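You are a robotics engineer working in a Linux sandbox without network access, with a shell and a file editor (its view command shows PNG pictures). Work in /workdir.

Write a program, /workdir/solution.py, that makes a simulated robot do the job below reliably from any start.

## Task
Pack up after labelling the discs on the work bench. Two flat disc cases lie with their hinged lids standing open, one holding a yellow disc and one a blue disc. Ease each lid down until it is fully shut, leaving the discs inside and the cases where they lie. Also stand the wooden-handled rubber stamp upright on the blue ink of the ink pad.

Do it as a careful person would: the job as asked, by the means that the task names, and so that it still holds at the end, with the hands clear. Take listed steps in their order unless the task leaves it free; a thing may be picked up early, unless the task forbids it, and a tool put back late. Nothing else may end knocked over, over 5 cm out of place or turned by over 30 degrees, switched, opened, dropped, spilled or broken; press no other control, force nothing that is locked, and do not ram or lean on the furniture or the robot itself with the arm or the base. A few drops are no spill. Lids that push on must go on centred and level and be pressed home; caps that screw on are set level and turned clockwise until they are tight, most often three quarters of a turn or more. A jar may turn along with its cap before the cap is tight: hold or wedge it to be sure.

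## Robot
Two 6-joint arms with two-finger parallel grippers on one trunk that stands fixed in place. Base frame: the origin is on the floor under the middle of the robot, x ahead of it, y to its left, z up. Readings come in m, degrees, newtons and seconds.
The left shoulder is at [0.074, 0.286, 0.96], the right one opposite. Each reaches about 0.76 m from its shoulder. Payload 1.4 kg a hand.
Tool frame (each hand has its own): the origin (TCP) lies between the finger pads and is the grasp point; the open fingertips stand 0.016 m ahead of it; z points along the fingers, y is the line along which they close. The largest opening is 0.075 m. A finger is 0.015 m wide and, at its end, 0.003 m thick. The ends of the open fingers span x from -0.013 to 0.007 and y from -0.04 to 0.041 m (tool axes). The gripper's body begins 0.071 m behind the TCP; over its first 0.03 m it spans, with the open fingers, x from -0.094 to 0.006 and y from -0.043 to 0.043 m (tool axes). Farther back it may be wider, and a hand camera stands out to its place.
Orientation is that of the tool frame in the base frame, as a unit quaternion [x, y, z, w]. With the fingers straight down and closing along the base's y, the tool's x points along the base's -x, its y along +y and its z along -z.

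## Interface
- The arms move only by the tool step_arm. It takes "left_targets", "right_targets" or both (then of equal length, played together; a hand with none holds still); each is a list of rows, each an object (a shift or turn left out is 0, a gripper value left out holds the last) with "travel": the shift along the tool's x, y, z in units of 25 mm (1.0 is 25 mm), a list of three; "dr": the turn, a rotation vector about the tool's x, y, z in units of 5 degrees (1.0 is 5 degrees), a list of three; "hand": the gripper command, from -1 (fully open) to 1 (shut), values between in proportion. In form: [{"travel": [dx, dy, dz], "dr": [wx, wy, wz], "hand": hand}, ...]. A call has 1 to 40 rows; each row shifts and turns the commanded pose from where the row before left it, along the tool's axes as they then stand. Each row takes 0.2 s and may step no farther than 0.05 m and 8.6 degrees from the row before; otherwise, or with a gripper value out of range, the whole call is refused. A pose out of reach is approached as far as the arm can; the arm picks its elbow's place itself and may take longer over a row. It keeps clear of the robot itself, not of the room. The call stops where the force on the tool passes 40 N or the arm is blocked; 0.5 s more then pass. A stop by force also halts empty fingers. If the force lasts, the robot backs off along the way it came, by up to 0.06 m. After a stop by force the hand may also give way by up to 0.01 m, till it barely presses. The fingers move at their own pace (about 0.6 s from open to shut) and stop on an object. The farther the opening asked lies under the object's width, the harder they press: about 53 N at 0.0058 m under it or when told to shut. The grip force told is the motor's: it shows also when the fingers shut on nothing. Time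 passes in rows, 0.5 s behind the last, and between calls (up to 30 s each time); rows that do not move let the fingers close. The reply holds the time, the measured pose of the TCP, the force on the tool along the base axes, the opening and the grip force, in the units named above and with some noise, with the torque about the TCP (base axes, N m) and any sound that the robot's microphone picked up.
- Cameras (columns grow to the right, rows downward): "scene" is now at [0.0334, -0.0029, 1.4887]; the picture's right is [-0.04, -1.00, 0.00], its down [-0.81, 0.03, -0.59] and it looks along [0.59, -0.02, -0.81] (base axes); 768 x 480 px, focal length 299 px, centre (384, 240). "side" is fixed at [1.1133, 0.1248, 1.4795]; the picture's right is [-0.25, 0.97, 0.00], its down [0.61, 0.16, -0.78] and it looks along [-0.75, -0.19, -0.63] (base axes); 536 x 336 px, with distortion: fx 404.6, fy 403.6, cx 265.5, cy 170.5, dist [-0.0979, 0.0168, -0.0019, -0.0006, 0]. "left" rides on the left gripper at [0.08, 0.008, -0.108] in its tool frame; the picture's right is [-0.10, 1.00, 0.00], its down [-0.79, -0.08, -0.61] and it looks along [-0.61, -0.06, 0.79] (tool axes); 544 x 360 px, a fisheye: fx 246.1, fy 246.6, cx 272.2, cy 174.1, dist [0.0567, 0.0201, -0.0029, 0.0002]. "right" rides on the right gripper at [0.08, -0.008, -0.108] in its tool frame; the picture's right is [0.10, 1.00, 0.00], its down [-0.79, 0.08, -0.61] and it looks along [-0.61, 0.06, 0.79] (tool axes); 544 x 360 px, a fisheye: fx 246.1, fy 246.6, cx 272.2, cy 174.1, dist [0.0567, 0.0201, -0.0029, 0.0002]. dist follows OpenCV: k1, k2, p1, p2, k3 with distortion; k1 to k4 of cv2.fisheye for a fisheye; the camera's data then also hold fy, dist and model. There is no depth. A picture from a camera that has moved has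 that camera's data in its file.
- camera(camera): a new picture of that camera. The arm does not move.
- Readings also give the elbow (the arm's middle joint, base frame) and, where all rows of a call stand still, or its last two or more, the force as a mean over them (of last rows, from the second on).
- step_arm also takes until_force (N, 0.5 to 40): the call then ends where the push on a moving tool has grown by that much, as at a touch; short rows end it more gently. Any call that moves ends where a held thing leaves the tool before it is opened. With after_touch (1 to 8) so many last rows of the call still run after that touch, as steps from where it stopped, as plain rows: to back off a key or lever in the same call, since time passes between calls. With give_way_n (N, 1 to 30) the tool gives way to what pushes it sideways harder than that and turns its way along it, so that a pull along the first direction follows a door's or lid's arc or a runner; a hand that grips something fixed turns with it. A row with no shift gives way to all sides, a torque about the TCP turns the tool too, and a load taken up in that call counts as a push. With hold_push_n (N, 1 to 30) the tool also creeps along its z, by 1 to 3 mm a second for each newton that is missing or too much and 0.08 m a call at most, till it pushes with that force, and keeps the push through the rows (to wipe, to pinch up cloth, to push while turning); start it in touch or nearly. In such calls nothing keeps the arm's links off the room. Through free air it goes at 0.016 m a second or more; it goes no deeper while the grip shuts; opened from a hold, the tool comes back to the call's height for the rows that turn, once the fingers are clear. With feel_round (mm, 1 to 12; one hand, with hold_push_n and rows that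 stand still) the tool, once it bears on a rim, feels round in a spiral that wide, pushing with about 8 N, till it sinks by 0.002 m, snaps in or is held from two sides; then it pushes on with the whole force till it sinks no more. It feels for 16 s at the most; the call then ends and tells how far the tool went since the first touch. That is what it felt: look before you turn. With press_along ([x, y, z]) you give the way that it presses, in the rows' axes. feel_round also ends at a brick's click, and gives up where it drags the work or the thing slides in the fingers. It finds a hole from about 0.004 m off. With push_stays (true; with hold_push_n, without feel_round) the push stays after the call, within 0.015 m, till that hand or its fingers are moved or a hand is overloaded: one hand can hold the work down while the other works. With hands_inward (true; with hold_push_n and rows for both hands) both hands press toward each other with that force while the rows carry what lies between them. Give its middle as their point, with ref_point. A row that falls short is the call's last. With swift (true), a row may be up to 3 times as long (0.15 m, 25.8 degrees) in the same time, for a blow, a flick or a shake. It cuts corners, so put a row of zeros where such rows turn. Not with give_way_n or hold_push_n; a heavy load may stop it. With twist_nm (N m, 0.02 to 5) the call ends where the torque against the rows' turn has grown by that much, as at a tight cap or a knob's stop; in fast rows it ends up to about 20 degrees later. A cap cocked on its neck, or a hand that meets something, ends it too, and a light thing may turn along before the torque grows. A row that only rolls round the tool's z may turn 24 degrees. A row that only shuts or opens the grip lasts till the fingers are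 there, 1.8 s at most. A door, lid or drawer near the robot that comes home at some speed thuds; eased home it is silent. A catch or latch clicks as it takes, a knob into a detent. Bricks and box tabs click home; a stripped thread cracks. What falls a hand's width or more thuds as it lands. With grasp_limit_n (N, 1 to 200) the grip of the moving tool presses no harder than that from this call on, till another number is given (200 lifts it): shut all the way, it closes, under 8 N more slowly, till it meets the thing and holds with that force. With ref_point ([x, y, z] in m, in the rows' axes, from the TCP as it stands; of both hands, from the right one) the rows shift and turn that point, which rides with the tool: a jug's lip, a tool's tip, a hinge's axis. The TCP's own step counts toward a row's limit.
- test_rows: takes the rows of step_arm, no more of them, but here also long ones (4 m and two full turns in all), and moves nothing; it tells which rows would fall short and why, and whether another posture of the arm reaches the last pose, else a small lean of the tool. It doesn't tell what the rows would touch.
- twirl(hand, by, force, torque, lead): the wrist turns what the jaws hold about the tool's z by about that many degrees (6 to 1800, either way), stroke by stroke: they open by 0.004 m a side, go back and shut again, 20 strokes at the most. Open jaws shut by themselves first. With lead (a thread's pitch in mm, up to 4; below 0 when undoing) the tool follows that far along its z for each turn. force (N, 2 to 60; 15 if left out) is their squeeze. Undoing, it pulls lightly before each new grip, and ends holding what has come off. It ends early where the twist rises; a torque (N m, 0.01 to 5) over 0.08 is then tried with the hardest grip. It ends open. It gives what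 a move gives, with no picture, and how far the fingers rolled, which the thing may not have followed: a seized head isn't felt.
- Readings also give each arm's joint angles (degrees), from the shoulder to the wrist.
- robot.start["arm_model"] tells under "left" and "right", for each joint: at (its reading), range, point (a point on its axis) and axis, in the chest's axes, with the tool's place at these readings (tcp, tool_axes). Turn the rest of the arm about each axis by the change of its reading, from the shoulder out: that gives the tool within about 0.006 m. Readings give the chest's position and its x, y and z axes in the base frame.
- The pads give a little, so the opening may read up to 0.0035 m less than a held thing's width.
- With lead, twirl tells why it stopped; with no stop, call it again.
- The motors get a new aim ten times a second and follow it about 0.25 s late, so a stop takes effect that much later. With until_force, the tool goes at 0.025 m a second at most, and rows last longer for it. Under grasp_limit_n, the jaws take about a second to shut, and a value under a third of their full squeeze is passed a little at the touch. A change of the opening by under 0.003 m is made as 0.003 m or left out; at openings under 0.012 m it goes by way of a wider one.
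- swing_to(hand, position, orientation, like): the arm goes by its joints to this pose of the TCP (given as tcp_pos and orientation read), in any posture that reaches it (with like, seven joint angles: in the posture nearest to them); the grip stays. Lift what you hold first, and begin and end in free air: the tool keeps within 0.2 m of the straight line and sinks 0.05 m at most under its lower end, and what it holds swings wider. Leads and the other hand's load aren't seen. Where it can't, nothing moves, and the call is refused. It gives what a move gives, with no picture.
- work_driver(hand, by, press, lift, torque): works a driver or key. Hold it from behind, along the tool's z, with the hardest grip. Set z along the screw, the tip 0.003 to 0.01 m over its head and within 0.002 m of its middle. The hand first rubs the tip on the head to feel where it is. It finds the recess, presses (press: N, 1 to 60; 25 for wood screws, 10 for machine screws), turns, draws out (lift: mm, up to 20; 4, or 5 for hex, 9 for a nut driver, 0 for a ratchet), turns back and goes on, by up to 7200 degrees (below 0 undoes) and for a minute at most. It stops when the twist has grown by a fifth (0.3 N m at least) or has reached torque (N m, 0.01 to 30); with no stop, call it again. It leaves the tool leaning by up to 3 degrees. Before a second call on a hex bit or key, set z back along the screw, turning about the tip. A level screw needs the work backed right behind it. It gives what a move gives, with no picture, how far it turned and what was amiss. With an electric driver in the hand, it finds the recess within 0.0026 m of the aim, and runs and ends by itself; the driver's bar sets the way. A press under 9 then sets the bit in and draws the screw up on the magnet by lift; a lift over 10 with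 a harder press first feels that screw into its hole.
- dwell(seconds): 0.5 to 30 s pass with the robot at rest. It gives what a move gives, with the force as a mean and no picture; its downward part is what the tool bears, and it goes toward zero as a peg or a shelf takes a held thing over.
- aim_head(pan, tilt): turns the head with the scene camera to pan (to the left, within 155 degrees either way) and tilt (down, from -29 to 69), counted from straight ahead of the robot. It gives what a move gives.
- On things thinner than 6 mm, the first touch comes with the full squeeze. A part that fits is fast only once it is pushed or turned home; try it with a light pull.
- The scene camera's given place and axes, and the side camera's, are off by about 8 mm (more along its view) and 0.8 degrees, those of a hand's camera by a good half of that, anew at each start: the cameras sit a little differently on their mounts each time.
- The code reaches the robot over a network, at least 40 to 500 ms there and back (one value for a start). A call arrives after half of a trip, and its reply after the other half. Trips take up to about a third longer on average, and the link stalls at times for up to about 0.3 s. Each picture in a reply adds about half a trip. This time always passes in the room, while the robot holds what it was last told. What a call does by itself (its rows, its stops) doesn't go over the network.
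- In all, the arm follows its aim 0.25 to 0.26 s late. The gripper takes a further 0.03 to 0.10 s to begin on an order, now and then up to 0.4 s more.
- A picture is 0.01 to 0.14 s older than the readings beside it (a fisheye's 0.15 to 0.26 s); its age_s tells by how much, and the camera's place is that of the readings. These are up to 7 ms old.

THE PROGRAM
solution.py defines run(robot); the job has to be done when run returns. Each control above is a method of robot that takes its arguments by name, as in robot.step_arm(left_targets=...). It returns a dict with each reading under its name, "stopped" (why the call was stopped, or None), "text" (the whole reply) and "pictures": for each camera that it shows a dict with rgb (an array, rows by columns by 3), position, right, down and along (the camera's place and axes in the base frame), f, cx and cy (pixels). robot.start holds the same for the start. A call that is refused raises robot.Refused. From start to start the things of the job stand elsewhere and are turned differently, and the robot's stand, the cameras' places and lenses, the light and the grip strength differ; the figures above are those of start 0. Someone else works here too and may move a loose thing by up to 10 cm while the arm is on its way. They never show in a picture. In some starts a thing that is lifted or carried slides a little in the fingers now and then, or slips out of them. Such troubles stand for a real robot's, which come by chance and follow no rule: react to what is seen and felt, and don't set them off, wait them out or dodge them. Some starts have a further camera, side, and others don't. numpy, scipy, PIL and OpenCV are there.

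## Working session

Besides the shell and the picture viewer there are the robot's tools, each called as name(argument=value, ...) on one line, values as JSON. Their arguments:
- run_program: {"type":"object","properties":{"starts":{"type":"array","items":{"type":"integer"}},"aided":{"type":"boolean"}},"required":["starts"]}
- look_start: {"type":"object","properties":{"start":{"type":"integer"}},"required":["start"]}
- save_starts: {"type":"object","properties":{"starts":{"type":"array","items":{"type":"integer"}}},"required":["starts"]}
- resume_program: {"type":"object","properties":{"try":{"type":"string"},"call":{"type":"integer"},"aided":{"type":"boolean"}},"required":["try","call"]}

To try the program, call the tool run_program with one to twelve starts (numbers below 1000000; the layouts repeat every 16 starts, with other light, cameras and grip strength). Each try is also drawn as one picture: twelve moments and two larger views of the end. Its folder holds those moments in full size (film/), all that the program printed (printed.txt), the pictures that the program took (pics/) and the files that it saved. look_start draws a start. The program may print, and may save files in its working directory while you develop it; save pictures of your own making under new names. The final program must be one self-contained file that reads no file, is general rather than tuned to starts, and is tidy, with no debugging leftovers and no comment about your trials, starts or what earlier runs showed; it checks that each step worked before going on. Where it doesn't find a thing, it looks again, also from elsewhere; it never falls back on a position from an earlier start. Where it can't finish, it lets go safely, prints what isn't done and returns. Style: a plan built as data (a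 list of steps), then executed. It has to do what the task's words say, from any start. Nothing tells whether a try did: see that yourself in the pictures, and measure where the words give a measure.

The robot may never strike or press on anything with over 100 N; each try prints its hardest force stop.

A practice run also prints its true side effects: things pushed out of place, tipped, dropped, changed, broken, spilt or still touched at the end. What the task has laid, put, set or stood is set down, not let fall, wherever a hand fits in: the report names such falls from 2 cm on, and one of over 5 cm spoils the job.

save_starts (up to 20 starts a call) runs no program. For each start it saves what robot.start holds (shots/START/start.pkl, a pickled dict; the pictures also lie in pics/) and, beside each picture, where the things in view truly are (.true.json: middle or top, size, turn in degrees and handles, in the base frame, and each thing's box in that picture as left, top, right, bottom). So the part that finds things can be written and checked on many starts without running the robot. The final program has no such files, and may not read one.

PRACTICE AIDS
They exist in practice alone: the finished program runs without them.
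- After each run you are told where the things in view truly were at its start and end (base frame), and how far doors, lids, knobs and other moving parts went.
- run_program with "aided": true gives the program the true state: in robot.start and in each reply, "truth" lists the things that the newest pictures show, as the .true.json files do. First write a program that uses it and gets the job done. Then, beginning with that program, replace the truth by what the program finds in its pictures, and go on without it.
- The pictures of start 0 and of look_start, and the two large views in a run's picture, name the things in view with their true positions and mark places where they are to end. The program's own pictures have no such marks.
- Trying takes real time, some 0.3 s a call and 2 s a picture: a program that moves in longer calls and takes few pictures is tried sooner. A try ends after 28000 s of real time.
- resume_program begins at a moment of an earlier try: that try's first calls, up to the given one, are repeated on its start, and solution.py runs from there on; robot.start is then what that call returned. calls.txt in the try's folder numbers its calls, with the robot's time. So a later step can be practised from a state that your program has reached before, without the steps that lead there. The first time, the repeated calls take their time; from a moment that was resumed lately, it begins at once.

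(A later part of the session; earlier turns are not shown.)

```bash
cd /workdir; ls; cat build.sh; wc -l src/*.py; cat src/a_head.py src/b_vision.py
```

```text
B.pkl
M.pkl
R.pkl
__pycache__
aims.py
b1.py
b2.py
b3.py
build.sh
c1.py
clean.py
crops.py
data.py
exlib.py
fing.py
fing2.py
geo.py
hb.pkl
hb.py
hb2.py
hb3.py
hb4.py
hb5.py
hb6.py
kin.py
lags.py
mont.py
pics
rp.sh
runs
shots
showlog.py
solution.py
src
src_v1
start0
summ.py
t_far.py
t_kin.py
t_lie.py
t_plan.py
t_plan2.py
v0.py
v1.py
v10.py
v11.py
v12.py
v13.py
v14.py
v15.py
v16.py
v17.py
v2.py
v3.py
v4.py
v5.py
v6.py
v7.py
v8.py
v9.py
vfull.py
vlog.py
vt.py
#!/bin/sh
cd /workdir; cat src/a_head.py src/b_vision.py src/c_arm.py src/d_plan.py src/e_job.py > clean.py
if [ "$1" = clean ]; then cp clean.py solution.py; else cat clean.py src/x_log.py "$@" > solution.py; fi
python3 -m py_compile solution.py && wc -l solution.py
  149 src/a_head.py
    3 src/b_stub.py
  450 src/b_vision.py
  214 src/c_arm.py
  165 src/d_plan.py
   54 src/e_aided.py
   19 src/e_exp.py
  316 src/e_job.py
    1 src/x_cases.py
   55 src/x_log.py
    6 src/x_resume.py
 1432 total
"""Shut the two disc cases and stand the rubber stamp on the ink of the ink pad.

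Poses are 4 x 4 matrices in the base frame; lengths are in metres, angles in degrees.
Things are found by fitting their outlines to pictures: roughly with the head camera, then
closely with the camera of the hand that works on them.
"""
import itertools
import math
from collections import namedtuple
from functools import partial

import cv2
import numpy as np
from scipy.spatial.transform import Rotation

BENCH_Z = 0.76
WORK_AREA = ((0.20, 0.84), (-0.42, 0.42))

# A case's frame lies on the bench under the middle of its disc, y pointing away from the hinge.
DISC_RADIUS, DISC_Z = 0.060, 0.005
CASE_BOX = ((-0.0625, -0.079, 0.0), (0.0625, 0.063, 0.012))
OPEN_CASE_BOX = ((-0.0625, -0.095, 0.0), (0.0625, 0.063, 0.14))
HINGE_Y, HINGE_Z, LID_LENGTH, LID_OPEN = -0.066, 0.010, 0.129, 100.0

# The ink's frame lies in the middle of the ink, x along its long side, y away from the pad's lid.
INK_HALF, INK_Z = (0.052, 0.0312), 0.014
PAD_BOX = ((-0.055, -0.036, -INK_Z), (0.055, 0.036, 0.001))
PAD_LID_BOX = ((-0.055, -0.108, -INK_Z), (0.055, -0.036, -0.008))

# The stamp's frame lies in the middle of its sole, x along the block, z up the handle.
BLOCK_HALF, BLOCK_Z = (0.031, 0.015), (0.004, 0.015)
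KNOB_Z, KNOB_WIDTH, STAMP_MIDDLE = 0.061, 0.030, (0.0, 0.0, 0.035)
STAMP_BOX = ((-0.031, -0.016, 0.0), (0.031, 0.016, 0.078))
STAMP_HULL = np.array([(x * half_x, y * half_y, z) for x in (-1, 1) for y in (-1, 1) for half_x, half_y, z in
                       ((*BLOCK_HALF, 0.0), (*BLOCK_HALF, BLOCK_Z[1]), (0.015, 0.015, KNOB_Z))])


class Setback(Exception):
    """An attempt at a step cannot go on."""


# ---------------------------------------------------------------- geometry

def shift(x=0.0, y=0.0, z=0.0):
    """Pure translation; arrays give a stack of poses."""
    offsets = np.stack(np.broadcast_arrays(x, y, z), -1)
    poses = np.broadcast_to(np.eye(4), offsets.shape[:-1] + (4, 4)).copy()
    poses[..., :3, 3] = offsets
    return poses


def turn(axis, angle):
    """Pure rotation about the axis "x", "y" or "z"; an array gives a stack of poses."""
    angle = np.radians(angle)
    i, j = {"x": (1, 2), "y": (2, 0), "z": (0, 1)}[axis]
    poses = np.broadcast_to(np.eye(4), angle.shape + (4, 4)).copy()
    poses[..., i, i] = poses[..., j, j] = np.cos(angle)
    poses[..., j, i], poses[..., i, j] = np.sin(angle), -np.sin(angle)
    return poses


def spun(point, twist):
    """Rotation about a point by a rotation vector."""
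    pose = shift(*point)
    pose[:3, :3] = Rotation.from_rotvec(twist, degrees=True).as_matrix()
    return pose @ shift(*-np.asarray(point))


def circle(count):
    """Points spread evenly round the level unit circle."""
    angles = np.linspace(0, 2 * np.pi, count, endpoint=False)
    return np.c_[np.cos(angles), np.sin(angles), np.zeros(count)]


def place(pose):
    return pose[..., :3, 3]


def heading(pose):
    return math.degrees(math.atan2(pose[1, 0], pose[0, 0]))


def wrap(angle, period=360.0):
    return (angle + period / 2) % period - period / 2


def carry(pose, points):
    """Points given in the pose's frame, expressed in the base frame."""
    return points @ np.swapaxes(pose[..., :3, :3], -1, -2) + pose[..., None, :3, 3]


def lowest(stamp):
    """Height of the stamp's lowest point."""
    return carry(stamp, STAMP_HULL)[..., 2].min(-1)


def upright(stamp):
    return stamp[2, 2] > 0.7


def resting(attitude, spot):
    """The stamp in this attitude with its middle over the spot and its lowest point as high."""
    middle = place(attitude @ shift(*STAMP_MIDDLE))
    return shift(spot[0] - middle[..., 0], spot[1] - middle[..., 1], spot[2] - lowest(attitude)) @ attitude


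def twist_to(start, end):
    """The rotation vector, in base axes, that turns one pose like the other."""
    return Rotation.from_matrix(end[..., :3, :3] @ start[:3, :3].T).as_rotvec(degrees=True)


def knob_of(stamp):
    return place(stamp @ shift(z=KNOB_Z))


def apart(a, b):
    """Horizontal distance between two poses."""
    return float(np.linalg.norm((place(a) - place(b))[:2]))


def between(start, end, step, swing):
    """Poses that lead straight from start to end in steps of at most that length and angle."""
    twist = Rotation.from_matrix(start[:3, :3].T @ end[:3, :3]).as_rotvec()
    way = place(end) - place(start)
    count = max(1, math.ceil(max(np.linalg.norm(way) / step,
                                 np.degrees(np.linalg.norm(twist)) / swing) - 1e-6))
    share = np.arange(1, count + 1)[:, None] / count
    poses = shift(*(place(start) + share * way).T)
    poses[:, :3, :3] = start[:3, :3] @ Rotation.from_rotvec(share * twist).as_matrix()
    return poses


def distance_to(points, obstacles):
    """Distance from each point to the nearest of the (pose, box) obstacles."""
    distance = np.full(points.shape[:-1], np.inf)
    for pose, (low, high) in obstacles:
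        local = (points - place(pose)) @ pose[:3, :3]
        distance = np.minimum(distance, np.linalg.norm(local - np.clip(local, low, high), axis=-1))
    return distance


def pointing(azimuth, tilt):
    """Tool orientation: jaws level, fingers tilted from straight down toward the azimuth."""
    return turn("z", azimuth) @ turn("y", 180.0 - np.asarray(tilt, float))


STANDING, LYING = np.eye(4), (turn("x", 90.0), turn("y", 107.0))


# ---------------------------------------------------------------- pictures

BINS = 24      # directions that edges are sorted into
UNSEEN = 0.25  # evidence for an edge that is hidden or outside the picture


def ramp(value, low, high):
    return np.clip((value - low) / (high - low), 0.0, 1.0)


def woodiness(rgb):
    """From 0 to 1: how much each colour is the beige of wood, neither grey nor full yellow."""
    red, green, blue = np.moveaxis(np.log(rgb + 8), -1, 0)
    return (ramp(red - blue, 0.1, 0.25) * ramp(red - green, 0.02, 0.08)
            * ramp(green - blue, 0.05, 0.12) * ramp(blue - green, -0.9, -0.7))


class Picture:
    """A picture with its lens, and maps of the evidence for edges of each kind and direction."""

    def __init__(self, data):
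        self.rgb = np.asarray(data["rgb"], np.float32)
        self.height, self.width = self.rgb.shape[:2]
        self.eye = np.array(data["position"], float)
        self.axes = np.array([data["right"], data["down"], data["along"]], float)
        self.focal = np.array([data["f"], data.get("fy", data["f"])], float)
        self.centre = np.array([data["cx"], data["cy"]], float)
        self.fisheye = data.get("model") == "fisheye"
        dist = np.r_[data.get("dist", []), np.zeros(5)]
        self.dist = dist[:4] if self.fisheye else dist[[0, 1, 4]]
        self.maps = {}

    def shift_camera(self, change):
        self.eye, self.axes = carry(change, self.eye[None])[0], self.axes @ change[:3, :3].T

    def radius(self, angle):
        """Distance from the picture's centre, in focal lengths, of a ray this far off axis."""
        r = angle if self.fisheye else np.tan(np.minimum(angle, 1.2))
        return r * (1 + sum(k * r ** (2 * i + 2) for i, k in enumerate(self.dist)))

    def project(self, points):
        local = (points - self.eye) @ self.axes.T
        off = np.maximum(np.hypot(local[..., 0], local[..., 1]), 1e-9)
        scale = self.radius(np.arctan2(off, local[..., 2])) / off
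        return self.centre + self.focal * local[..., :2] * scale[..., None]

    def ray(self, pixel):
        flat = (np.asarray(pixel, float) - self.centre) / self.focal
        off = max(np.linalg.norm(flat), 1e-9)
        angles = np.linspace(0, 1.5 if self.fisheye else 1.1, 600)
        angle = np.interp(off, np.maximum.accumulate(self.radius(angles)), angles)
        return np.r_[flat / off * math.sin(angle), math.cos(angle)] @ self.axes

    def shows(self, points, border=0):
        pixels = self.project(points)
        return ((pixels >= border) & (pixels <= (self.width - 1 - border, self.height - 1 - border))).all(-1)

    def colours(self, points):
        u, v = np.clip(np.rint(self.project(points)), 0, (self.width - 1, self.height - 1)).astype(int).T
        return self.rgb[v, u]

    def evidence(self, cue):
        """For each outward direction, how much each pixel looks like an edge of this kind."""
        if cue not in self.maps:
            smooth = cv2.GaussianBlur(self.rgb, (0, 0), 0.8)
            red, green, blue = np.moveaxis(smooth, -1, 0)
            inside = None
            if cue == "ink":
                layers = 5 * np.sqrt(np.maximum(blue - np.maximum(red, green), 0) + 25)[..., None]
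                inside = ramp((blue - np.maximum(red, green)) / (blue + 25), 0.05, 0.15)
            elif cue in ("bright", "dark"):
                layers = (3 if cue == "bright" else -3) * np.sqrt(smooth.max(-1, keepdims=True) + 10)
            else:
                layers = 20 * np.log(smooth + 20)
            if cue == "wood":
                inside = woodiness(smooth)
            self.maps[cue] = edge_maps(layers, inside, signed=cue in ("ink", "bright", "dark"))
        return self.maps[cue]

    def blank(self, cue, points):
        """Take the evidence for this kind of edge as unknown on and around the points' hull."""
        mask = np.zeros((self.height, self.width), np.uint8)
        cv2.fillConvexPoly(mask, cv2.convexHull(np.rint(self.project(points)).astype(np.int32)), 1)
        self.evidence(cue)[:, cv2.dilate(mask, np.ones((9, 9), np.uint8)) > 0] = UNSEEN


def edge_maps(layers, inside, signed):
    """Edge strength by direction, levelled to the local contrast and gated by the inner colour."""
    height, width = layers.shape[:2]
    dx, dy = (cv2.Sobel(layers, cv2.CV_32F, *order, scale=1 / 8).reshape(layers.shape) for order in ((1, 0), (0, 1)))
    xx, xy, yy = (dx * dx).mean(-1), (dx * dy).mean(-1), (dy * dy).mean(-1)
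    contrast = np.sqrt(cv2.GaussianBlur(xx + yy, (0, 0), 1.6) + 0.5) * 1.35
    maps = np.empty((BINS, height, width), np.float32)
    for k in range(BINS):
        c, s = math.cos(2 * math.pi * k / BINS), math.sin(2 * math.pi * k / BINS)
        across = np.sqrt(np.maximum(c * c * xx + 2 * c * s * xy + s * s * yy, 0))
        along = np.sqrt(np.maximum(s * s * xx - 2 * c * s * xy + c * c * yy, 0))
        if signed:
            across = -(c * dx + s * dy)[..., 0]
        maps[k] = np.clip((across - 0.8 * along) / contrast, 0, None)
        if inside is not None:
            maps[k] *= cv2.warpAffine(inside, np.float32([[1, 0, 2 * c], [0, 1, 2 * s]]), (width, height))
    return maps


# ---------------------------------------------------------------- outlines of the things

# Samples along edges in a thing's own frame: each with its outward normal across the line of
# sight and the length that it stands for.
Outline = namedtuple("Outline", "points normals lengths")
Model = namedtuple("Model", "outline cue middle")


def joined(*outlines):
    return Outline(*(np.concatenate(part) for part in zip(*outlines)))


def kept(outline, keep):
    return Outline(*(part[keep] for part in outline))


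def lines(starts, ends, middle, eye, spacing):
    """Outline of straight edges whose outer side faces away from the middle."""
    counts = np.ceil(np.linalg.norm(ends - starts, axis=1) / spacing).astype(int)
    edge = np.repeat(np.arange(len(counts)), counts)
    pieces = ((ends - starts) / counts[:, None])[edge]
    points = starts[edge] + (np.arange(len(edge)) - (np.cumsum(counts) - counts)[edge] + 0.5)[:, None] * pieces
    sight = points - eye
    normals = np.cross(pieces, sight / np.linalg.norm(sight, axis=1, keepdims=True))
    lengths = np.linalg.norm(normals, axis=1) + 1e-9
    outward = np.sign(np.sum(normals * (points - middle), 1))
    return Outline(points, normals * (outward / lengths)[:, None], lengths)


def loop(corners, eye, spacing):
    corners = np.asarray(corners, float)
    return lines(corners, np.roll(corners, -1, 0), corners.mean(0), eye, spacing)


def rectangle(x, y, z):
    return np.array([(x[0], y[0], z), (x[1], y[0], z), (x[1], y[1], z), (x[0], y[1], z)], float)


def prism(plan, low, high, eye, spacing):
    """Silhouette and level creases of an upright prism on a convex, anticlockwise plan."""
    under, over = (np.c_[plan, np.full(len(plan), z)] for z in (low, high))
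    run = np.roll(plan, -1, 0) - plan
    facing = run[:, 1] * (eye[0] - plan[:, 0]) - run[:, 0] * (eye[1] - plan[:, 1]) > 0
    grazing = 0.06 * np.linalg.norm(eye)
    lower, upper = facing | (eye[2] < low - grazing), facing | (eye[2] > high + grazing)
    posts = facing != np.roll(facing, 1)
    return lines(np.r_[under[lower], over[upper], under[posts]],
                 np.r_[np.roll(under, -1, 0)[lower], np.roll(over, -1, 0)[upper], over[posts]],
                 (under + over).mean(0) / 2, eye, spacing)


def behind_box(points, eye, low, high):
    sight = eye - points
    sight[sight == 0] = 1e-9
    near, far = (np.asarray(low) - points) / sight, (np.asarray(high) - points) / sight
    return np.maximum(np.minimum(near, far).max(1), 0) < np.minimum(np.maximum(near, far).min(1), 1)


HANDLE_Z = np.array([0.015, 0.0205, 0.026, 0.0315, 0.036, 0.040, 0.044, 0.048, 0.052, 0.056, KNOB_Z])
HANDLE_R = np.array([0.0086, 0.0082, 0.0078, 0.0073, 0.0073, 0.0081, 0.0092, 0.0106, 0.0124, 0.0141, 0.0156])
BLOCK_PLAN = np.array([(0.031, 0.013), (0.029, 0.015), (-0.029, 0.015), (-0.031, 0.013),
                       (-0.031, -0.013), (-0.029, -0.015), (0.029, -0.015), (0.031, -0.013)])


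def stamp_outline(eye):
    """The block as a prism, the handle as the envelope of balls along its axis."""
    spacing = max(0.002, np.linalg.norm(eye) / 250)
    centres = np.outer(HANDLE_Z, (0, 0, 1))
    sight = centres[-1] - eye
    first = np.cross(sight, (0, 1e-6, 1))
    second = np.cross(first, sight)
    first, second = first / np.linalg.norm(first), second / np.linalg.norm(second)
    spokes = circle(int(2 * np.pi * HANDLE_R[-1] / spacing))[:, :2] @ (first, second)
    knob = Outline(centres[-1] + HANDLE_R[-1] * spokes, spokes, np.full(len(spokes), spacing))
< truncated lines 409-412 >
...ye, spacing) for flank in flanks]
    outline = joined(knob, *parts, prism(BLOCK_PLAN, *BLOCK_Z, eye, spacing))
    rays = outline.points - eye
    rays /= np.linalg.norm(rays, axis=1, keepdims=True)
    misses = np.linalg.norm(np.cross(rays[:, None], centres - eye), axis=-1)
    covered = (misses < HANDLE_R - 0.0007).any(1) & ((outline.points[:, 2] > BLOCK_Z[1]) | (eye[2] > BLOCK_Z[1]))
    core = np.c_[np.outer((-1, 1), BLOCK_PLAN.max(0) - 0.002), np.add(BLOCK_Z, (0.001, -0.001))]
    return kept(outline, ~covered & ~behind_box(outline.points, eye, *core))


def ink_outline(eye):
    x, y = INK_HALF
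    return loop(rectangle((-x, x), (-y, y), 0), eye, max(0.003, np.linalg.norm(eye) / 200))


def disc_outline(eye):
    return loop(circle(60) * DISC_RADIUS + (0, 0, DISC_Z), eye, 1.0)


def open_case_outline(eye):
    """Tray and disc, as far as the standing lid leaves them in sight, and the lid."""
    (x0, y0, _), (x1, y1, _) = CASE_BOX
    spacing = max(0.004, np.linalg.norm(eye) / 150)
    lid = shift(0, HINGE_Y, HINGE_Z) @ turn("x", LID_OPEN)
    flat = joined(prism(rectangle((x0, x1), (y0, y1), 0)[:, :2], 0.0, 0.008, eye, spacing), disc_outline(eye))
    from_lid = np.linalg.inv(lid)
    hidden = behind_box(carry(from_lid, flat.points), carry(from_lid, eye[None])[0],
                        (x0, 0.004, -0.001), (x1, LID_LENGTH, 0.001))
    return joined(kept(flat, ~hidden), loop(carry(lid, rectangle((-0.06, 0.06), (0.005, 0.125), 0)), eye, spacing))


# The silhouette of a finger in the tool frame, y counted outward from its pad.
FINGER = np.array([(-0.0374, 0.0, -0.03), (-0.0071, 0.0, 0.014), (0.0062, 0.0005, 0.016),
                   (0.007, 0.0024, 0.014), (0.007, 0.0071, -0.012), (0.007, 0.0146, -0.03)])


def fingers_outline(eye, gap):
    fingers = [(FINGER + (0, gap / 2, 0)) * (1, side, 1) for side in (-1, 1)]
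    return joined(*(lines(finger[:-1], finger[1:], finger.mean(0), eye, 0.002) for finger in fingers))


STAMP = Model(stamp_outline, "wood", STAMP_MIDDLE)
CLOSE_STAMP = Model(stamp_outline, "plain", (0.0, 0.0, KNOB_Z))  # shade and glare falsify its colour
INK = Model(ink_outline, "ink", (0.0, 0.0, 0.0))
DISC = Model(disc_outline, "bright", (0.0, 0.0, DISC_Z))
OPEN_CASE = Model(open_case_outline, "plain", (0.0, -0.04, 0.03))


# ---------------------------------------------------------------- fitting outlines to pictures

Match = namedtuple("Match", "score pose")


def ranked(matches):
    return sorted(matches, key=lambda match: -match.score)


def trace(picture, model, pose):
    """The outline at a pose: base-frame points, pixels, pixel normals, direction bins, weights."""
    outline = model.outline(carry(np.linalg.inv(pose), picture.eye[None])[0])
    points = carry(pose, outline.points)
    pixels = picture.project(points)
    normals = picture.project(points + 1e-4 * outline.normals @ pose[:3, :3].T) - pixels
    normals /= np.linalg.norm(normals, axis=1, keepdims=True) + 1e-12
    bins = np.rint(np.arctan2(normals[:, 1], normals[:, 0]) * BINS / (2 * np.pi)).astype(int) % BINS
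    return points, pixels, normals, bins, outline.lengths / outline.lengths.sum()


def slide(picture, model, seeds, reach, on_bench, slop=1, count=4):
    """The best matches among the seed poses, each slid over the picture by up to reach metres."""
    kernel, pad = np.ones((2 * slop + 1,) * 2, np.uint8), 160
    maps = np.array([np.pad(cv2.blur(cv2.dilate(layer, kernel), (3, 3)), pad, constant_values=UNSEEN)
                     for layer in picture.evidence(model.cue)])
    matches = []
    for seed in seeds:
        middle = place(seed @ shift(*model.middle))
        distance = np.linalg.norm(middle - picture.eye)
        span = int(min(pad // 2, reach * picture.focal[0] / distance + 1))
        if not picture.shows(middle, -span):
            continue
        _, pixels, _, bins, weights = trace(picture, model, seed)
        scores = np.zeros((2 * span + 1, 2 * span + 1), np.float32)
        corners = np.rint(pixels).astype(int) + pad - span
        usable = ((corners >= 0) & (corners + 2 * span < maps.shape[:0:-1])).all(1)
        for (u, v), k, weight in zip(corners[usable], bins[usable], weights[usable].astype(np.float32)):
            scores += weight * maps[k, v:v + 2 * span + 1, u:u + 2 * span + 1]
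        v, u = np.unravel_index(scores.argmax(), scores.shape)
        ray = picture.ray(picture.project(middle) + (u - span, v - span))
        if on_bench:
            distance = (middle[2] - picture.eye[2]) / min(ray[2], -0.05)
        matches.append(Match(float(scores[v, u]), shift(*(picture.eye + distance * ray - middle)) @ seed))
    return ranked(matches)[:count]


def refine(picture, model, pose, prior, freedom, levels=(1.5, 0.6, 0.25)):
    """Polish a match by random search on the edge evidence across its outline.

    freedom holds how far the pose may be from the prior one: three shifts and three turns.
    """
    rng = np.random.default_rng(0)
    maps = picture.evidence(model.cue)
    freedom = np.r_[freedom[:3], np.radians(freedom[3:])] + 1e-7
    offsets = np.arange(-12, 12.01, 0.25)
    for softness in levels:
        middle = place(pose @ shift(*model.middle))
        points, pixels, normals, bins, weights = trace(picture, model, pose)
        u, v = np.moveaxis(pixels[:, None] + offsets[:, None] * normals[:, None], -1, 0)
        rows = np.clip(v, 0, picture.height - 1) + bins[:, None] * picture.height
        profiles = cv2.remap(maps.reshape(-1, picture.width), u.astype(np.float32), rows.astype(np.float32),
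                             cv2.INTER_LINEAR)
        profiles[(u < 0) | (u > picture.width - 1) | (v < 0) | (v > picture.height - 1)] = UNSEEN
        profiles = cv2.GaussianBlur(profiles, (33, 1), softness * 4)
        motions = [np.broadcast_to(axis, points.shape) for axis in np.eye(3)]
        motions += [np.cross(axis, points - middle) for axis in np.eye(3)]
        rates = np.array([np.sum((picture.project(points + 1e-4 * motion) - pixels) * normals, 1) * 1e4
                          for motion in motions])
        astray = np.r_[middle - place(prior @ shift(*model.middle)),
                       Rotation.from_matrix(pose[:3, :3] @ prior[:3, :3].T).as_rotvec()]
        best = np.zeros(6)
        spread = np.linalg.inv((rates * weights) @ rates.T / (1.2 * softness) ** 2 + np.diag(freedom ** -2.0))
        for _ in range(7):
            trials = best + rng.standard_normal((400, 6)) @ np.linalg.cholesky(spread).T
            trials[0] = best
            columns = np.clip(np.rint((trials @ rates + 12) * 4).astype(int), 0, len(offsets) - 1)
            scores = profiles[np.arange(len(points)), columns] @ weights
            order = np.argsort(0.004 * (((trials + astray) / freedom) ** 2).sum(1) - scores)
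            best, score = trials[order[0]], float(scores[order[0]])
            spread = 0.3 * spread + 0.7 * np.cov(trials[order[:40]].T)
        pose = shift(*best[:3]) @ spun(middle, np.degrees(best[3:])) @ pose
    return Match(score, pose)


def search_level(picture, model, seeds, reach, count):
    """Matches near the seed poses for a thing that keeps their height and lean."""
    return ranked(refine(picture, model, match.pose, match.pose, (0.05, 0.05, 0.0, 0.0, 0.0, 30.0))
                  for match in slide(picture, model, seeds, reach, True, count=count))


def search_bench(picture, model, attitudes, cell, count):
    """Matches anywhere in the work area for a thing resting in one of these attitudes."""
    (x0, x1), (y0, y1) = WORK_AREA
    seeds = [shift(x, y, BENCH_Z) @ attitude for x in np.arange(x0 + cell / 2, x1, cell)
             for y in np.arange(y0 + cell / 2, y1, cell) for attitude in attitudes]
    return search_level(picture, model, seeds, 0.55 * cell, count)


def search_near(picture, model, expected, reach, turns=(0,), axis=(0, 0, 1), tilt=4.0):
    """The best match, free in all six ways, around where a hand camera should see the thing.

    The thing is also tried turned by each of the turns about the axis. The best match is the one
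    that explains most edges with least turning.
    """
    def merit(match):
        length = model.outline(carry(np.linalg.inv(match.pose), picture.eye[None])[0]).lengths.sum()
        return length * (match.score - UNSEEN - 0.002 * np.linalg.norm(twist_to(expected, match.pose)))

    middle = place(expected @ shift(*model.middle))
    sight = (middle - picture.eye) / np.linalg.norm(middle - picture.eye)
    seeds = [shift(*depth * sight) @ spun(middle, np.multiply(axis, angle)) @ expected
             for depth in np.linspace(-reach, reach, 1 + 2 * round(reach / 0.012)) for angle in turns]
    poses = [expected] + [match.pose for match in slide(picture, model, seeds, reach, False, slop=2, count=6)]
    freedom = np.r_[(reach,) * 3, (tilt, tilt, 6.0) + np.abs(axis) * max(turns)]
    matches = [refine(picture, model, pose, expected, freedom, (2.5, 1.4, 0.6, 0.25)) for pose in poses]
    return max(matches + [refine(picture, model, expected, expected, np.r_[(reach,) * 3, 1.5, 1.5, 1.5])], key=merit)


def search_fingers(picture, tool, gap):
    """Where a hand's camera sees its own fingers."""
    model = Model(partial(fingers_outline, gap=gap), "dark", (0.0, 0.0, 0.0))
    sight = (place(tool) - picture.eye) / np.linalg.norm(place(tool) - picture.eye)
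    seeds = [shift(*depth * sight) @ tool for depth in np.linspace(-0.018, 0.018, 13)]
    return ranked(refine(picture, model, match.pose, tool, (0.008, 0.008, 0.008, 0.5, 0.5, 0.5))
                  for match in slide(picture, model, seeds, 0.012, False, count=3))[0]


# ---------------------------------------------------------------- finding the things from afar

def stamp_distance(points):
    """Signed distance from the stamp to points in its frame."""
    beyond = np.abs(points - (0, 0, BLOCK_Z[1] / 2)) - (*BLOCK_HALF, BLOCK_Z[1] / 2)
    block = np.linalg.norm(np.maximum(beyond, 0), axis=-1) + np.minimum(beyond.max(-1), 0)
    radius = np.linalg.norm(points[..., :2], axis=-1, keepdims=True)
    return np.minimum(block, (np.hypot(radius, points[..., 2:] - HANDLE_Z) - HANDLE_R).min(-1))


def shading_likeness(picture, pose):
    """Correlation of the picture with the shades that light from above gives the stamp."""
    size, inverse = 31, np.linalg.inv(pose)
    sight = place(pose @ shift(*STAMP_MIDDLE)) - picture.eye
    frame = np.linalg.svd(sight[None])[2][1:]
    rays = sight + np.stack(np.meshgrid(*[np.linspace(-0.05, 0.05, size)] * 2), -1).reshape(-1, 2) @ frame
    rays /= np.linalg.norm(rays, axis=1, keepdims=True)
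    floor = (lowest(pose) - picture.eye[2]) / np.minimum(rays[:, 2:], -0.05)
    depth = np.full_like(floor, np.linalg.norm(sight) - 0.06)
    for _ in range(16):
        depth = np.minimum(depth + stamp_distance(carry(inverse, picture.eye + depth * rays))[:, None], floor)
    points = picture.eye + depth * rays
    sky = 0.7 * (circle(6) + (0, 0, 1))
    light = sum(np.clip(stamp_distance(carry(inverse, points[:, None] + step * sky)) / step, -0.3, 0.7).mean(1)
                for step in (0.01, 0.03))
    distance, colours = stamp_distance(carry(inverse, points)), picture.colours(points)
    on_stamp, shades = distance < 0.001, np.log(colours.sum(1) + 20)
    shades = np.clip(shades - np.median(shades[on_stamp]), -0.5, 0.5)
    bare = cv2.erode(np.where(on_stamp, 1.0, woodiness(colours)).reshape(size, size), np.ones((5, 5))).ravel()
    spread = np.cov(light, shades, aweights=np.where(on_stamp, 1.0, bare * (distance < 0.04)) + 1e-6)
    return spread[0, 1] / math.sqrt(spread[0, 0] * spread[1, 1] + 1e-12), woodiness(colours[on_stamp]).mean()


def as_stamp(picture, match):
    """The match scored anew: wood on wood shows faint edges, so its shading counts as well,
    and so does having edges on all sides."""
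    _, pixels, _, bins, weights = trace(picture, STAMP, match.pose)
    u, v = np.clip(np.rint(pixels), 0, (picture.width - 1, picture.height - 1)).astype(int).T
    edges, sectors = picture.evidence(STAMP.cue)[bins, v, u], bins * 6 // BINS
    by_sector = np.bincount(sectors, edges * weights, 6) / (np.bincount(sectors, weights, 6) + 1e-9)
    likeness, wooden = shading_likeness(picture, match.pose)
    return Match((match.score + likeness + np.sort(by_sector)[:3].mean()) * wooden, match.pose)


def stamp_matches(picture):
    """Candidates for the stamp, standing or, if none is convincing, also lying."""
    standing = turn("z", np.arange(0.0, 180.0, 12.0))
    matches = [as_stamp(picture, match) for match in search_bench(picture, STAMP, standing, 0.1, 30)]
    if max((match.score for match in matches), default=0.0) < 1.2:
        for lying in LYING:
            attitudes = resting(turn("z", np.arange(0.0, 360.0, 12.0)) @ lying, (0, 0, 0))
            matches += [as_stamp(picture, match) for match in search_bench(picture, STAMP, attitudes, 0.1, 30)]
    return ranked(matches)


def find_stamp(picture, things=()):
    """The stamp on the bench or, nearer along the line of sight, on one of the flat things."""
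    stamp = next((match.pose for match in stamp_matches(picture) if match.score > 1.0), None)
    for pose, box in things if stamp is not None else ():
        middle, top = place(stamp @ shift(*STAMP_MIDDLE)), pose[2, 3] + box[1][2]
        sight = picture.eye - middle
        spot = np.r_[middle[:2] + sight[:2] * (top - BENCH_Z) / sight[2], top]
        if top < BENCH_Z + 0.02 and distance_to(spot, [(pose, box)]) < 0.001:
            return resting(stamp, spot)
    return stamp


def find_ink(picture):
    attitudes = shift(z=INK_Z) @ turn("z", np.arange(0.0, 180.0, 8.0))
    for match in search_bench(picture, INK, attitudes, 0.12, 8):
        red, green, blue = np.median(picture.colours(carry(match.pose, circle(24) * (0.045, 0.025, 0))), 0)
        if match.score > 0.42 and blue > 1.4 * max(red, green):
            return max(match.pose @ turn("z", (0.0, 180.0)), key=lambda ink: woodiness(
                picture.colours(carry(ink, circle(24) * (0.04, 0.022, 0) + (0, 0.075, -INK_Z)))).mean())
    return None


def find_open_case(picture, colour):
    """The case whose disc of that colour lies open to view."""
    for disc in search_bench(picture, DISC, [np.eye(4)], 0.08, 12):
        red, _, blue = np.median(picture.colours(carry(disc.pose, circle(24) * 0.045)), 0)
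        if disc.score > 0.55 and colour == ("yellow" if red > blue else "blue"):
            seeds = disc.pose @ turn("z", np.arange(0.0, 360.0, 6.0))
            return search_level(picture, OPEN_CASE, seeds, 0.003, 5)[0].pose
    return None


def find_stamp_on_ink(picture, ink):
    """The pose of a stamp that stands on or by the ink, in the ink's frame."""
    seeds = ink @ turn("z", np.arange(0.0, 180.0, 10.0))
    matches = ranked(as_stamp(picture, match) for match in search_level(picture, STAMP, seeds, 0.04, 8))
    return next((np.linalg.inv(ink) @ match.pose for match in matches if match.score > 0.8), None)
```

```bash
cd /workdir; cat src/c_arm.py src/d_plan.py
```

```text
# ---------------------------------------------------------------- the arms

UPPER_ARM, FOREARM, FOREARM_BEND, WRIST_LINK = 0.264, 0.2522, 13.76, 0.074
SHOULDER_OUT, SHOULDER_Z, TOOL_FROM_WRIST = 0.02, 0.96, (0.044, 0.0, 0.166)
# The elbow is kept well bent: a nearly straight arm holds its height badly.
JOINT_RANGE = np.array([(-140, 140), (-88, 118), (36, 175), (-88, 88), (-88, 88), (-118, 118)], float)
LEAST_ELBOW = 31.0
TRUNK = (np.eye(4), ((-0.2, -0.45, 0.0), (0.165, 0.45, 0.852)))
FULL_OPENING, FINGERTIP, TRAVEL_Z = 0.075, 0.016, 1.0

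# Spheres (x, y, z, radius) in the tool frame that cover the gripper's body and its camera.
BODY = np.array([(0.087, 0, -0.118, 0.020), (0.055, 0, -0.125, 0.012), (0.02, 0, -0.125, 0.012),
                 (-0.044, 0, -0.13, 0.036), (-0.044, 0, -0.18, 0.04), (-0.044, 0, -0.24, 0.05)]
                + [(x, y, -0.087, 0.018) for x in (-0.008, -0.044, -0.08) for y in (-0.034, 0.034)])
# The same for a finger, y counted outward from its pad.
FINGER_SPHERES = np.array([(0.004, 0.001, 0.013, 0.003), (-0.005, 0.001, 0.013, 0.003),
                           (0.002, 0.002, -0.002, 0.005), (-0.014, 0.002, -0.002, 0.005),
                           (-0.003, 0.005, -0.028, 0.010), (-0.029, 0.005, -0.028, 0.008),
                           (-0.008, 0.010, -0.055, 0.014), (-0.045, 0.008, -0.055, 0.014)])


def hand(opening):
    """The spheres that cover the whole hand at this opening."""
    finger = FINGER_SPHERES + (0, opening / 2, 0, 0)
    return np.r_[BODY, finger, finger * (1, -1, 1, 1)]


def clearance(tools, spheres, obstacles):
    """Least distance from the spheres, at each tool pose, to the bench, the trunk and the obstacles."""
    centres = carry(tools, spheres[:, :3])
    room = np.minimum(centres[..., 2] - BENCH_Z, distance_to(centres, [TRUNK, *obstacles]))
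    return (room - spheres[:, 3]).min(-1)


class Link:
    """The robot's controls, with its newest readings and the sounds that it has heard."""

    def __init__(self, robot):
        self.robot, self.readings, self.sounds = robot, dict(robot.start), []
        self.cameras = set(robot.start.get("pictures", ()))

    def call(self, control, **arguments):
        try:
            reply = getattr(self.robot, control)(**arguments)
        except self.robot.Refused as refusal:
            raise Setback(f"{control} was refused: {refusal}") from refusal
        self.readings.update(reply)
        if reply.get("heard"):
            self.sounds.append(str(reply["heard"]))
        return reply

    def heard(self, sound):
        return any(sound in heard for heard in self.sounds)

    def picture(self, camera):
        return Picture(self.call("camera", camera=camera)["pictures"][camera])


class Arm:
    """One arm: its kinematics, the pose that it was last told (aim) and its moves."""

    def __init__(self, link, side):
        self.link, self.side = link, side
        sign = 1 if side == "left" else -1
        self.mount = np.array([0.06, 0.3 * sign, SHOULDER_Z])
        self.rest = shift(0.24, 0.45 * sign, 1.02) @ pointing(25 * sign, 12)
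        self.lookout = shift(0.36, 0.1 * sign, 1.06) @ pointing(-15 * sign, 5)
        self.aim = self.pose
        self.fingers = Match(0.6, np.eye(4))  # where the hand's camera sees them, in the tool frame
        self.droop = np.zeros(3)              # how the hand is truly turned from its reading

    @property
    def pose(self):
        pose = shift(*self.link.readings[f"{self.side}_tcp_pos"])
        pose[:3, :3] = Rotation.from_quat(self.link.readings[f"{self.side}_orientation"]).as_matrix()
        return pose

    @property
    def gap(self):
        return self.link.readings[f"{self.side}_finger_gap"]

    @property
    def holding(self):
        return 0.008 < self.gap < 0.07 and self.link.readings[f"{self.side}_finger_force"] > 5

    @property
    def hindered(self):
        """Whether the hand stays farther from its aim than friction and sag explain."""
        lag = place(self.pose) - place(self.aim)
        return lag[2] > 0.014 or np.linalg.norm(lag[:2]) > 0.012

    def picture(self):
        """A picture from the hand, with the camera placed by how it sees the hand's own fingers."""
        picture, tool = self.link.picture(self.side), self.pose
        if self.gap > 0.07:
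            seen = search_fingers(picture, tool, self.gap)
            if seen.score > self.fingers.score:
                self.fingers = Match(seen.score, np.linalg.inv(tool) @ seen.pose)
        picture.shift_camera(spun(place(tool), self.droop) @ tool @ np.linalg.inv(tool @ self.fingers.pose))
        return picture

    def joints(self, tools):
        """Joint angles for tool poses; the elbow is straight where a pose lies out of reach."""
        wrist = place(tools @ shift(*-np.array(TOOL_FROM_WRIST))) - self.mount
        yaw = np.degrees(np.arctan2(wrist[..., 1], wrist[..., 0]))
        m = turn("z", -yaw) @ tools @ turn("y", -90)
        pitch = np.arctan2(-m[..., 2, 0], m[..., 0, 0])
        sway = np.arcsin(np.clip(m[..., 1, 0], -1, 1))
        roll = np.arctan2(-m[..., 1, 2], m[..., 1, 1])
        out = np.hypot(wrist[..., 0], wrist[..., 1]) - SHOULDER_OUT - WRIST_LINK * np.cos(pitch)
        up = wrist[..., 2] + WRIST_LINK * np.sin(pitch)
        fold = np.arccos(np.clip((out ** 2 + up ** 2 - UPPER_ARM ** 2 - FOREARM ** 2)
                                 / (2 * UPPER_ARM * FOREARM), -1, 1))
        shoulder = np.degrees(np.arctan2(out, up) - np.arctan2(FOREARM * np.sin(fold),
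                                                               UPPER_ARM + FOREARM * np.cos(fold)))
        elbow = np.degrees(fold) + FOREARM_BEND
        return np.stack([yaw, shoulder, elbow, wrap(np.degrees(pitch) + 90 - shoulder - elbow),
                         np.degrees(sway), np.degrees(roll)], -1)

    def tools(self, joints):
        """Tool poses for joint angles."""
        yaw, shoulder, elbow, pitch, sway, roll = np.moveaxis(joints, -1, 0)
        return (shift(*self.mount) @ turn("z", yaw) @ shift(x=SHOULDER_OUT) @ turn("y", shoulder)
                @ shift(z=UPPER_ARM) @ turn("y", elbow - FOREARM_BEND) @ shift(z=FOREARM)
                @ turn("y", pitch + FOREARM_BEND - 90) @ shift(x=WRIST_LINK) @ turn("z", sway)
                @ turn("x", roll) @ turn("y", 90) @ shift(*TOOL_FROM_WRIST))

    def slack(self, tools):
        """How far the tightest joint stays from its limit at each tool pose."""
        joints = self.joints(tools)
        spare = np.minimum(joints - JOINT_RANGE[:, 0], JOINT_RANGE[:, 1] - joints)
        return (spare * (1, 1, 1, 1, 0.7, 1)).min(-1)

    def drawn_in(self, pose, distances):
        """The pose moved level toward the shoulder by each of the distances."""
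        yaw = math.radians(self.joints(pose)[0])
        return shift(-distances * math.cos(yaw), -distances * math.sin(yaw)) @ pose

    def within_reach(self, pose):
        nearer = self.drawn_in(pose, np.arange(0.0, 0.1, 0.001))
        return nearer[np.argmax(self.joints(nearer)[:, 2] > LEAST_ELBOW)]

    def follow(self, poses, step=0.03, swing=6.0, opening=None, **options):
        """Lead the aim through the poses; tells why the arm was stopped, or None."""
        path = [self.aim]
        for pose in poses:
            path.extend(between(path[-1], self.within_reach(pose), step, swing))
        for first in range(0, len(path) - 1, 40):
            part, rows = path[first:first + 41], []
            for before, after in zip(part, part[1:]):
                change = np.linalg.inv(before) @ after
                twist = Rotation.from_matrix(change[:3, :3]).as_rotvec(degrees=True)
                rows.append({"travel": (place(change) / 0.025).tolist(), "dr": (twist / 5).tolist()})
                if opening is not None:
                    rows[-1]["hand"] = 1 - 2 * opening / FULL_OPENING
            stopped = self.link.call("step_arm", **{f"{self.side}_targets": rows}, **options)["stopped"]
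            self.aim = self.pose if stopped else part[-1]
            if stopped:
                return stopped
        return None

    def move(self, poses, **options):
        stopped = self.follow(poses, **options)
        if stopped:
            raise Setback(f"the {self.side} arm was stopped: {stopped}")

    def reach(self, poses, tolerance=0.002, step=0.012, **options):
        """Lead the measured pose through the poses, aiming past them by what the soft joints lag."""
        for _ in range(4):
            lag = shift(*np.clip(place(self.aim) - place(self.pose), -0.018, 0.018))
            self.move(lag @ np.array([*poses, poses[-1]]), step=step, swing=4.0, **options)
            poses = poses[-1:]
            if self.hindered or np.linalg.norm(place(poses[-1]) - place(self.pose)) < tolerance:
                break

    def grip(self, opening, rows=4, **options):
        self.move([self.aim] * rows, opening=opening, **options)

    def touch_down(self, least, most, firmness=2):
        """Sink in short steps until the hand rests on something; tells whether it does.

        Before it has sunk by the least depth, a halt may be the joints' friction.
        """
        top, halts = self.pose[2, 3], 0
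        while top - self.pose[2, 3] < most:
            before = self.pose[2, 3]
            if self.follow([shift(z=-0.003) @ self.aim] * 2):
                return True
            halts = halts + 1 if before - self.pose[2, 3] < 0.001 else 0
            if halts >= (firmness if top - self.pose[2, 3] > least else 7):
                return True
        return False

    def overhead(self, pose):
        """Joint angles at travelling height over the pose, drawn in as far as the reach needs."""
        distances = np.array(sorted(np.arange(-0.07, 0.26, 0.01), key=abs))
        raised = shift(z=max(0.0, TRAVEL_Z - pose[2, 3])) @ self.drawn_in(pose, distances)
        slack = self.slack(raised)
        return np.clip(self.joints(raised[np.argmax(slack > min(12.0, slack.max() - 0.1))]), *JOINT_RANGE.T)

    def travel(self, target, opening=None):
        """Rise, swing over by the joints and come down to the target."""
        self.droop = np.zeros(3)
        first, last = self.overhead(self.aim), self.overhead(target)
        arc = self.tools(np.linspace(first, last, 2 + int(np.abs(last - first).max() / 5)))
        arc[1:-1, 2, 3] = np.maximum(arc[1:-1, 2, 3], TRAVEL_Z)
        self.move([*arc, target], step=0.04, swing=8.0, opening=opening)
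        if np.linalg.norm(place(self.pose) - place(target)) > 0.04:
            raise Setback(f"the {self.side} arm fell short")

    def park(self):
        if np.linalg.norm(place(self.aim) - place(self.rest)) > 0.02:
            self.travel(self.rest)


# ---------------------------------------------------------------- choosing the moves

PUSH_RADIUS, PUSH_END = 0.095, 13.0
CARRY_HEIGHT, STAND_OFF, NARROW_OPENING = 0.036, 0.075, 0.046

Push = namedtuple("Push", "arm attitude")
Transfer = namedtuple("Transfer", "arm grasp target cost")


def combinations(*values):
    return (grid.ravel() for grid in np.meshgrid(*values))


def push_path(case, attitude):
    """Tool poses that take the shut fingertips from behind the lid along its arc."""
    angles = np.radians(np.linspace(90, PUSH_END, 12))
    y = HINGE_Y + np.r_[-0.07, PUSH_RADIUS * np.cos(angles)]
    z = HINGE_Z + np.r_[PUSH_RADIUS, PUSH_RADIUS * np.sin(angles)]
    tips = place(case @ shift(0, y, z))
    return shift(*tips.T) @ attitude[..., None, :, :] @ shift(z=-FINGERTIP)


def plan_push(arms, case, obstacles):
    """The arm and tool attitude that follow the lid's arc with most room to spare."""
    azimuth, tilt = combinations(np.arange(-180, 180, 5), np.arange(15, 61, 5))
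    attitudes = pointing(azimuth, tilt)
    paths = push_path(case, attitudes)
    lean_in = attitudes[:, :3, 2] @ case[:3, 1]
    room = clearance(paths, hand(0.0), obstacles).min(-1)
    options = []
    for arm in arms:
        slack = arm.slack(np.concatenate([shift(z=0.06) @ paths[:, :1], paths], 1)).min(-1)
        cost = (np.maximum(0, 16 - slack) / 8 + np.maximum(0, 0.025 - room) / 0.008
                + np.abs(lean_in - 0.25) * 3 + tilt / 60)
        cost[(slack < 3) | (room < 0.008) | (lean_in < -0.1)] = np.inf
        options.append((cost.min(), Push(arm, attitudes[cost.argmin()])))
    cost, push = min(options, key=lambda option: option[0])
    if not np.isfinite(cost):
        raise Setback("no hand can follow the lid's arc")
    return push


def backed_off(tool, distance):
    """The tool drawn back along its fingers, and raised a little."""
    return shift(z=0.3 * distance) @ tool @ shift(z=-distance)


def carried(stamp):
    """The stamp at carrying height: over the flat things, yet with no long way to fall."""
    return shift(z=BENCH_Z + CARRY_HEIGHT - lowest(stamp)) @ stamp


def carry_path(start, end, step, swing):
    """Poses of the stamp at carrying height, its knob going straight from start to end."""
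    knob = shift(z=KNOB_Z)
    way = between(start @ knob, end @ knob, step, swing) @ np.linalg.inv(knob)
    return carried(np.concatenate([[start], way]))


def stamp_grasps(stamp):
    """Tool poses in the stamp's frame that pinch it with level jaws, with a cost for each.

    Deep pinches of the knob from the side are best. Where the stamp lies on the bench, shallow
    ones serve, or a pinch of a corner of the block.
    """
    around, tilt, depth = combinations(np.arange(0, 360, 5), np.arange(-120, 121, 3), (0.003, -0.006))
    knob = shift(z=KNOB_Z) @ pointing(around, tilt) @ shift(0.003, 0.0, depth)
    knob_cost = ((np.abs(tilt) - 45) / 30) ** 2 + 1.5 * (tilt < 0) + 4.0 * (depth < 0)
    around, roll, x, y = combinations(np.arange(0, 360, 5), (-90, 90), (-0.021, 0.021), (-0.01, 0.01))
    block = shift(x, y, BLOCK_Z[1] / 2) @ turn("z", around) @ turn("x", roll) @ shift(z=-0.005)
    grasps, cost = np.r_[knob, block], np.r_[knob_cost, np.full(len(block), 7.0)]
    level = np.abs(grasps[:, :3, 1] @ stamp[2, :3]) < 0.32
    return grasps[level], cost[level]


def strain(arm, tools, opening, obstacles):
    """Cost of each series of tool poses: joints near their limits, the hand near other things."""
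    cost = np.full(len(tools), np.inf)
    slack = arm.slack(tools).min(-1)
    within = slack > 3
    room = clearance(tools[within], hand(opening), obstacles).min(-1)
    cost[within] = np.where(room < 0.003, np.inf, (np.maximum(0, 25 - slack[within]) / 12) ** 2
                            + (np.maximum(0, 0.025 - room) / 0.01) ** 2)
    return cost


def handling_strain(arm, stamp, grasps, opening, obstacles):
    """Cost of taking or leaving the stamp at this pose with each grasp."""
    tools = stamp @ grasps
    return strain(arm, np.stack([tools, backed_off(tools, STAND_OFF), shift(z=0.01) @ carried(stamp) @ grasps], 1),
                  opening, obstacles)


def delivery_strain(arm, stamp, target, grasps, obstacles):
    """Cost of carrying the stamp to the target and leaving it there, with each grasp."""
    cost = handling_strain(arm, target, grasps, FULL_OPENING, obstacles)
    able = np.isfinite(cost)
    if able.any():
        way = carry_path(stamp, target, 0.06, 20.0) @ grasps[able, None]
        cost[able] += 0.25 * strain(arm, way, KNOB_WIDTH, obstacles)
    return cost


def plan_transfer(arms, stamp, targets, obstacles, failed=()):
    """The easiest way, if any, to take the stamp to one of the (pose, cost) targets.

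    Tool poses like those that have failed are shunned. The hand cannot be levelled by the sight of
    a lying stamp, so there its body needs more room.
    """
    grasps, preference = stamp_grasps(stamp)
    tools = stamp @ grasps
    for tool in failed:
        preference += 8.0 * ((np.linalg.norm(place(tools) - place(tool), axis=1) < 0.02)
                             & (np.linalg.norm(twist_to(tool, tools), axis=1) < 15))
    if not upright(stamp):
        preference += (np.maximum(0, 0.03 - clearance(tools, BODY, obstacles)) / 0.005) ** 2
    options = []
    for arm in arms:
        taking = preference + handling_strain(arm, stamp, grasps, NARROW_OPENING, obstacles)
        able = np.isfinite(taking)
        for target, extra in targets if able.any() else ():
            cost = taking[able] + extra + delivery_strain(arm, stamp, target, grasps[able], obstacles)
            if np.isfinite(cost.min()):
                options.append(Transfer(arm, grasps[able][cost.argmin()], target, float(cost.min())))
    return min(options, key=lambda option: option.cost, default=None)


def ink_targets(ink):
    """Poses that put the whole sole on the ink, with a cost for being askew."""
    return [(ink @ turn("z", flip + skew), (skew / 6) ** 2) for flip in (0, 180) for skew in (0, -6, 6, -12, 12)]


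def bench_poses(stamp, attitude, obstacles, count):
    """The stamp in this attitude, turned all ways, on so many bare spots before the robot."""
    spots = np.array([(x, y, BENCH_Z) for x in np.arange(0.36, 0.57, 0.05) for y in np.arange(-0.15, 0.16, 0.05)])
    cost = np.linalg.norm(spots - place(stamp), axis=1) + 20 * np.maximum(0, 0.07 - distance_to(spots, obstacles))
    return [resting(turn("z", angle) @ attitude, spot) for spot in spots[np.argsort(cost)[:count]]
            for angle in range(0, 360, 30)]


def plan_route(takers, stamp, arms, ink, obstacles, failed):
    """A transfer by one of the takers onto the ink. Where that is too hard, the stamp is first
    stood on the bench, or even laid there anew, such that any of the arms can go on from there."""
    lying = max((side @ turn("z", flip) for side in LYING for flip in (0, 180)),
                key=lambda attitude: attitude[2, :3] @ stamp[2, :3])
    targets = ink_targets(ink)
    best = plan_transfer(takers, stamp, targets, obstacles, failed)
    for attitude, bearable in ((STANDING, 12), (lying, 35))[:1 if upright(stamp) else 2]:
        if best is None or best.cost > bearable:
            onward = [(pose, plan_transfer(arms, pose, targets, obstacles))
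                      for pose in bench_poses(stamp, attitude, obstacles, 3)]
            targets = [(pose, transfer.cost + 5) for pose, transfer in onward if transfer]
            options = filter(None, (best, plan_transfer(takers, stamp, targets, obstacles, failed)))
            best = min(options, key=lambda option: option.cost, default=None)
    return best


def plan_stamp_move(takers, stamp, arms, ink, obstacles, failed):
    """The stamp's next transfer. Ink that seems just out of reach may truly lie a little nearer."""
    for nearer in (0.0, 0.015, 0.03):
        transfer = plan_route(takers, stamp, arms, shift(x=-nearer) @ ink, obstacles, failed)
        if transfer:
            return transfer
    raise Setback("no hand can take the stamp to the ink")
```

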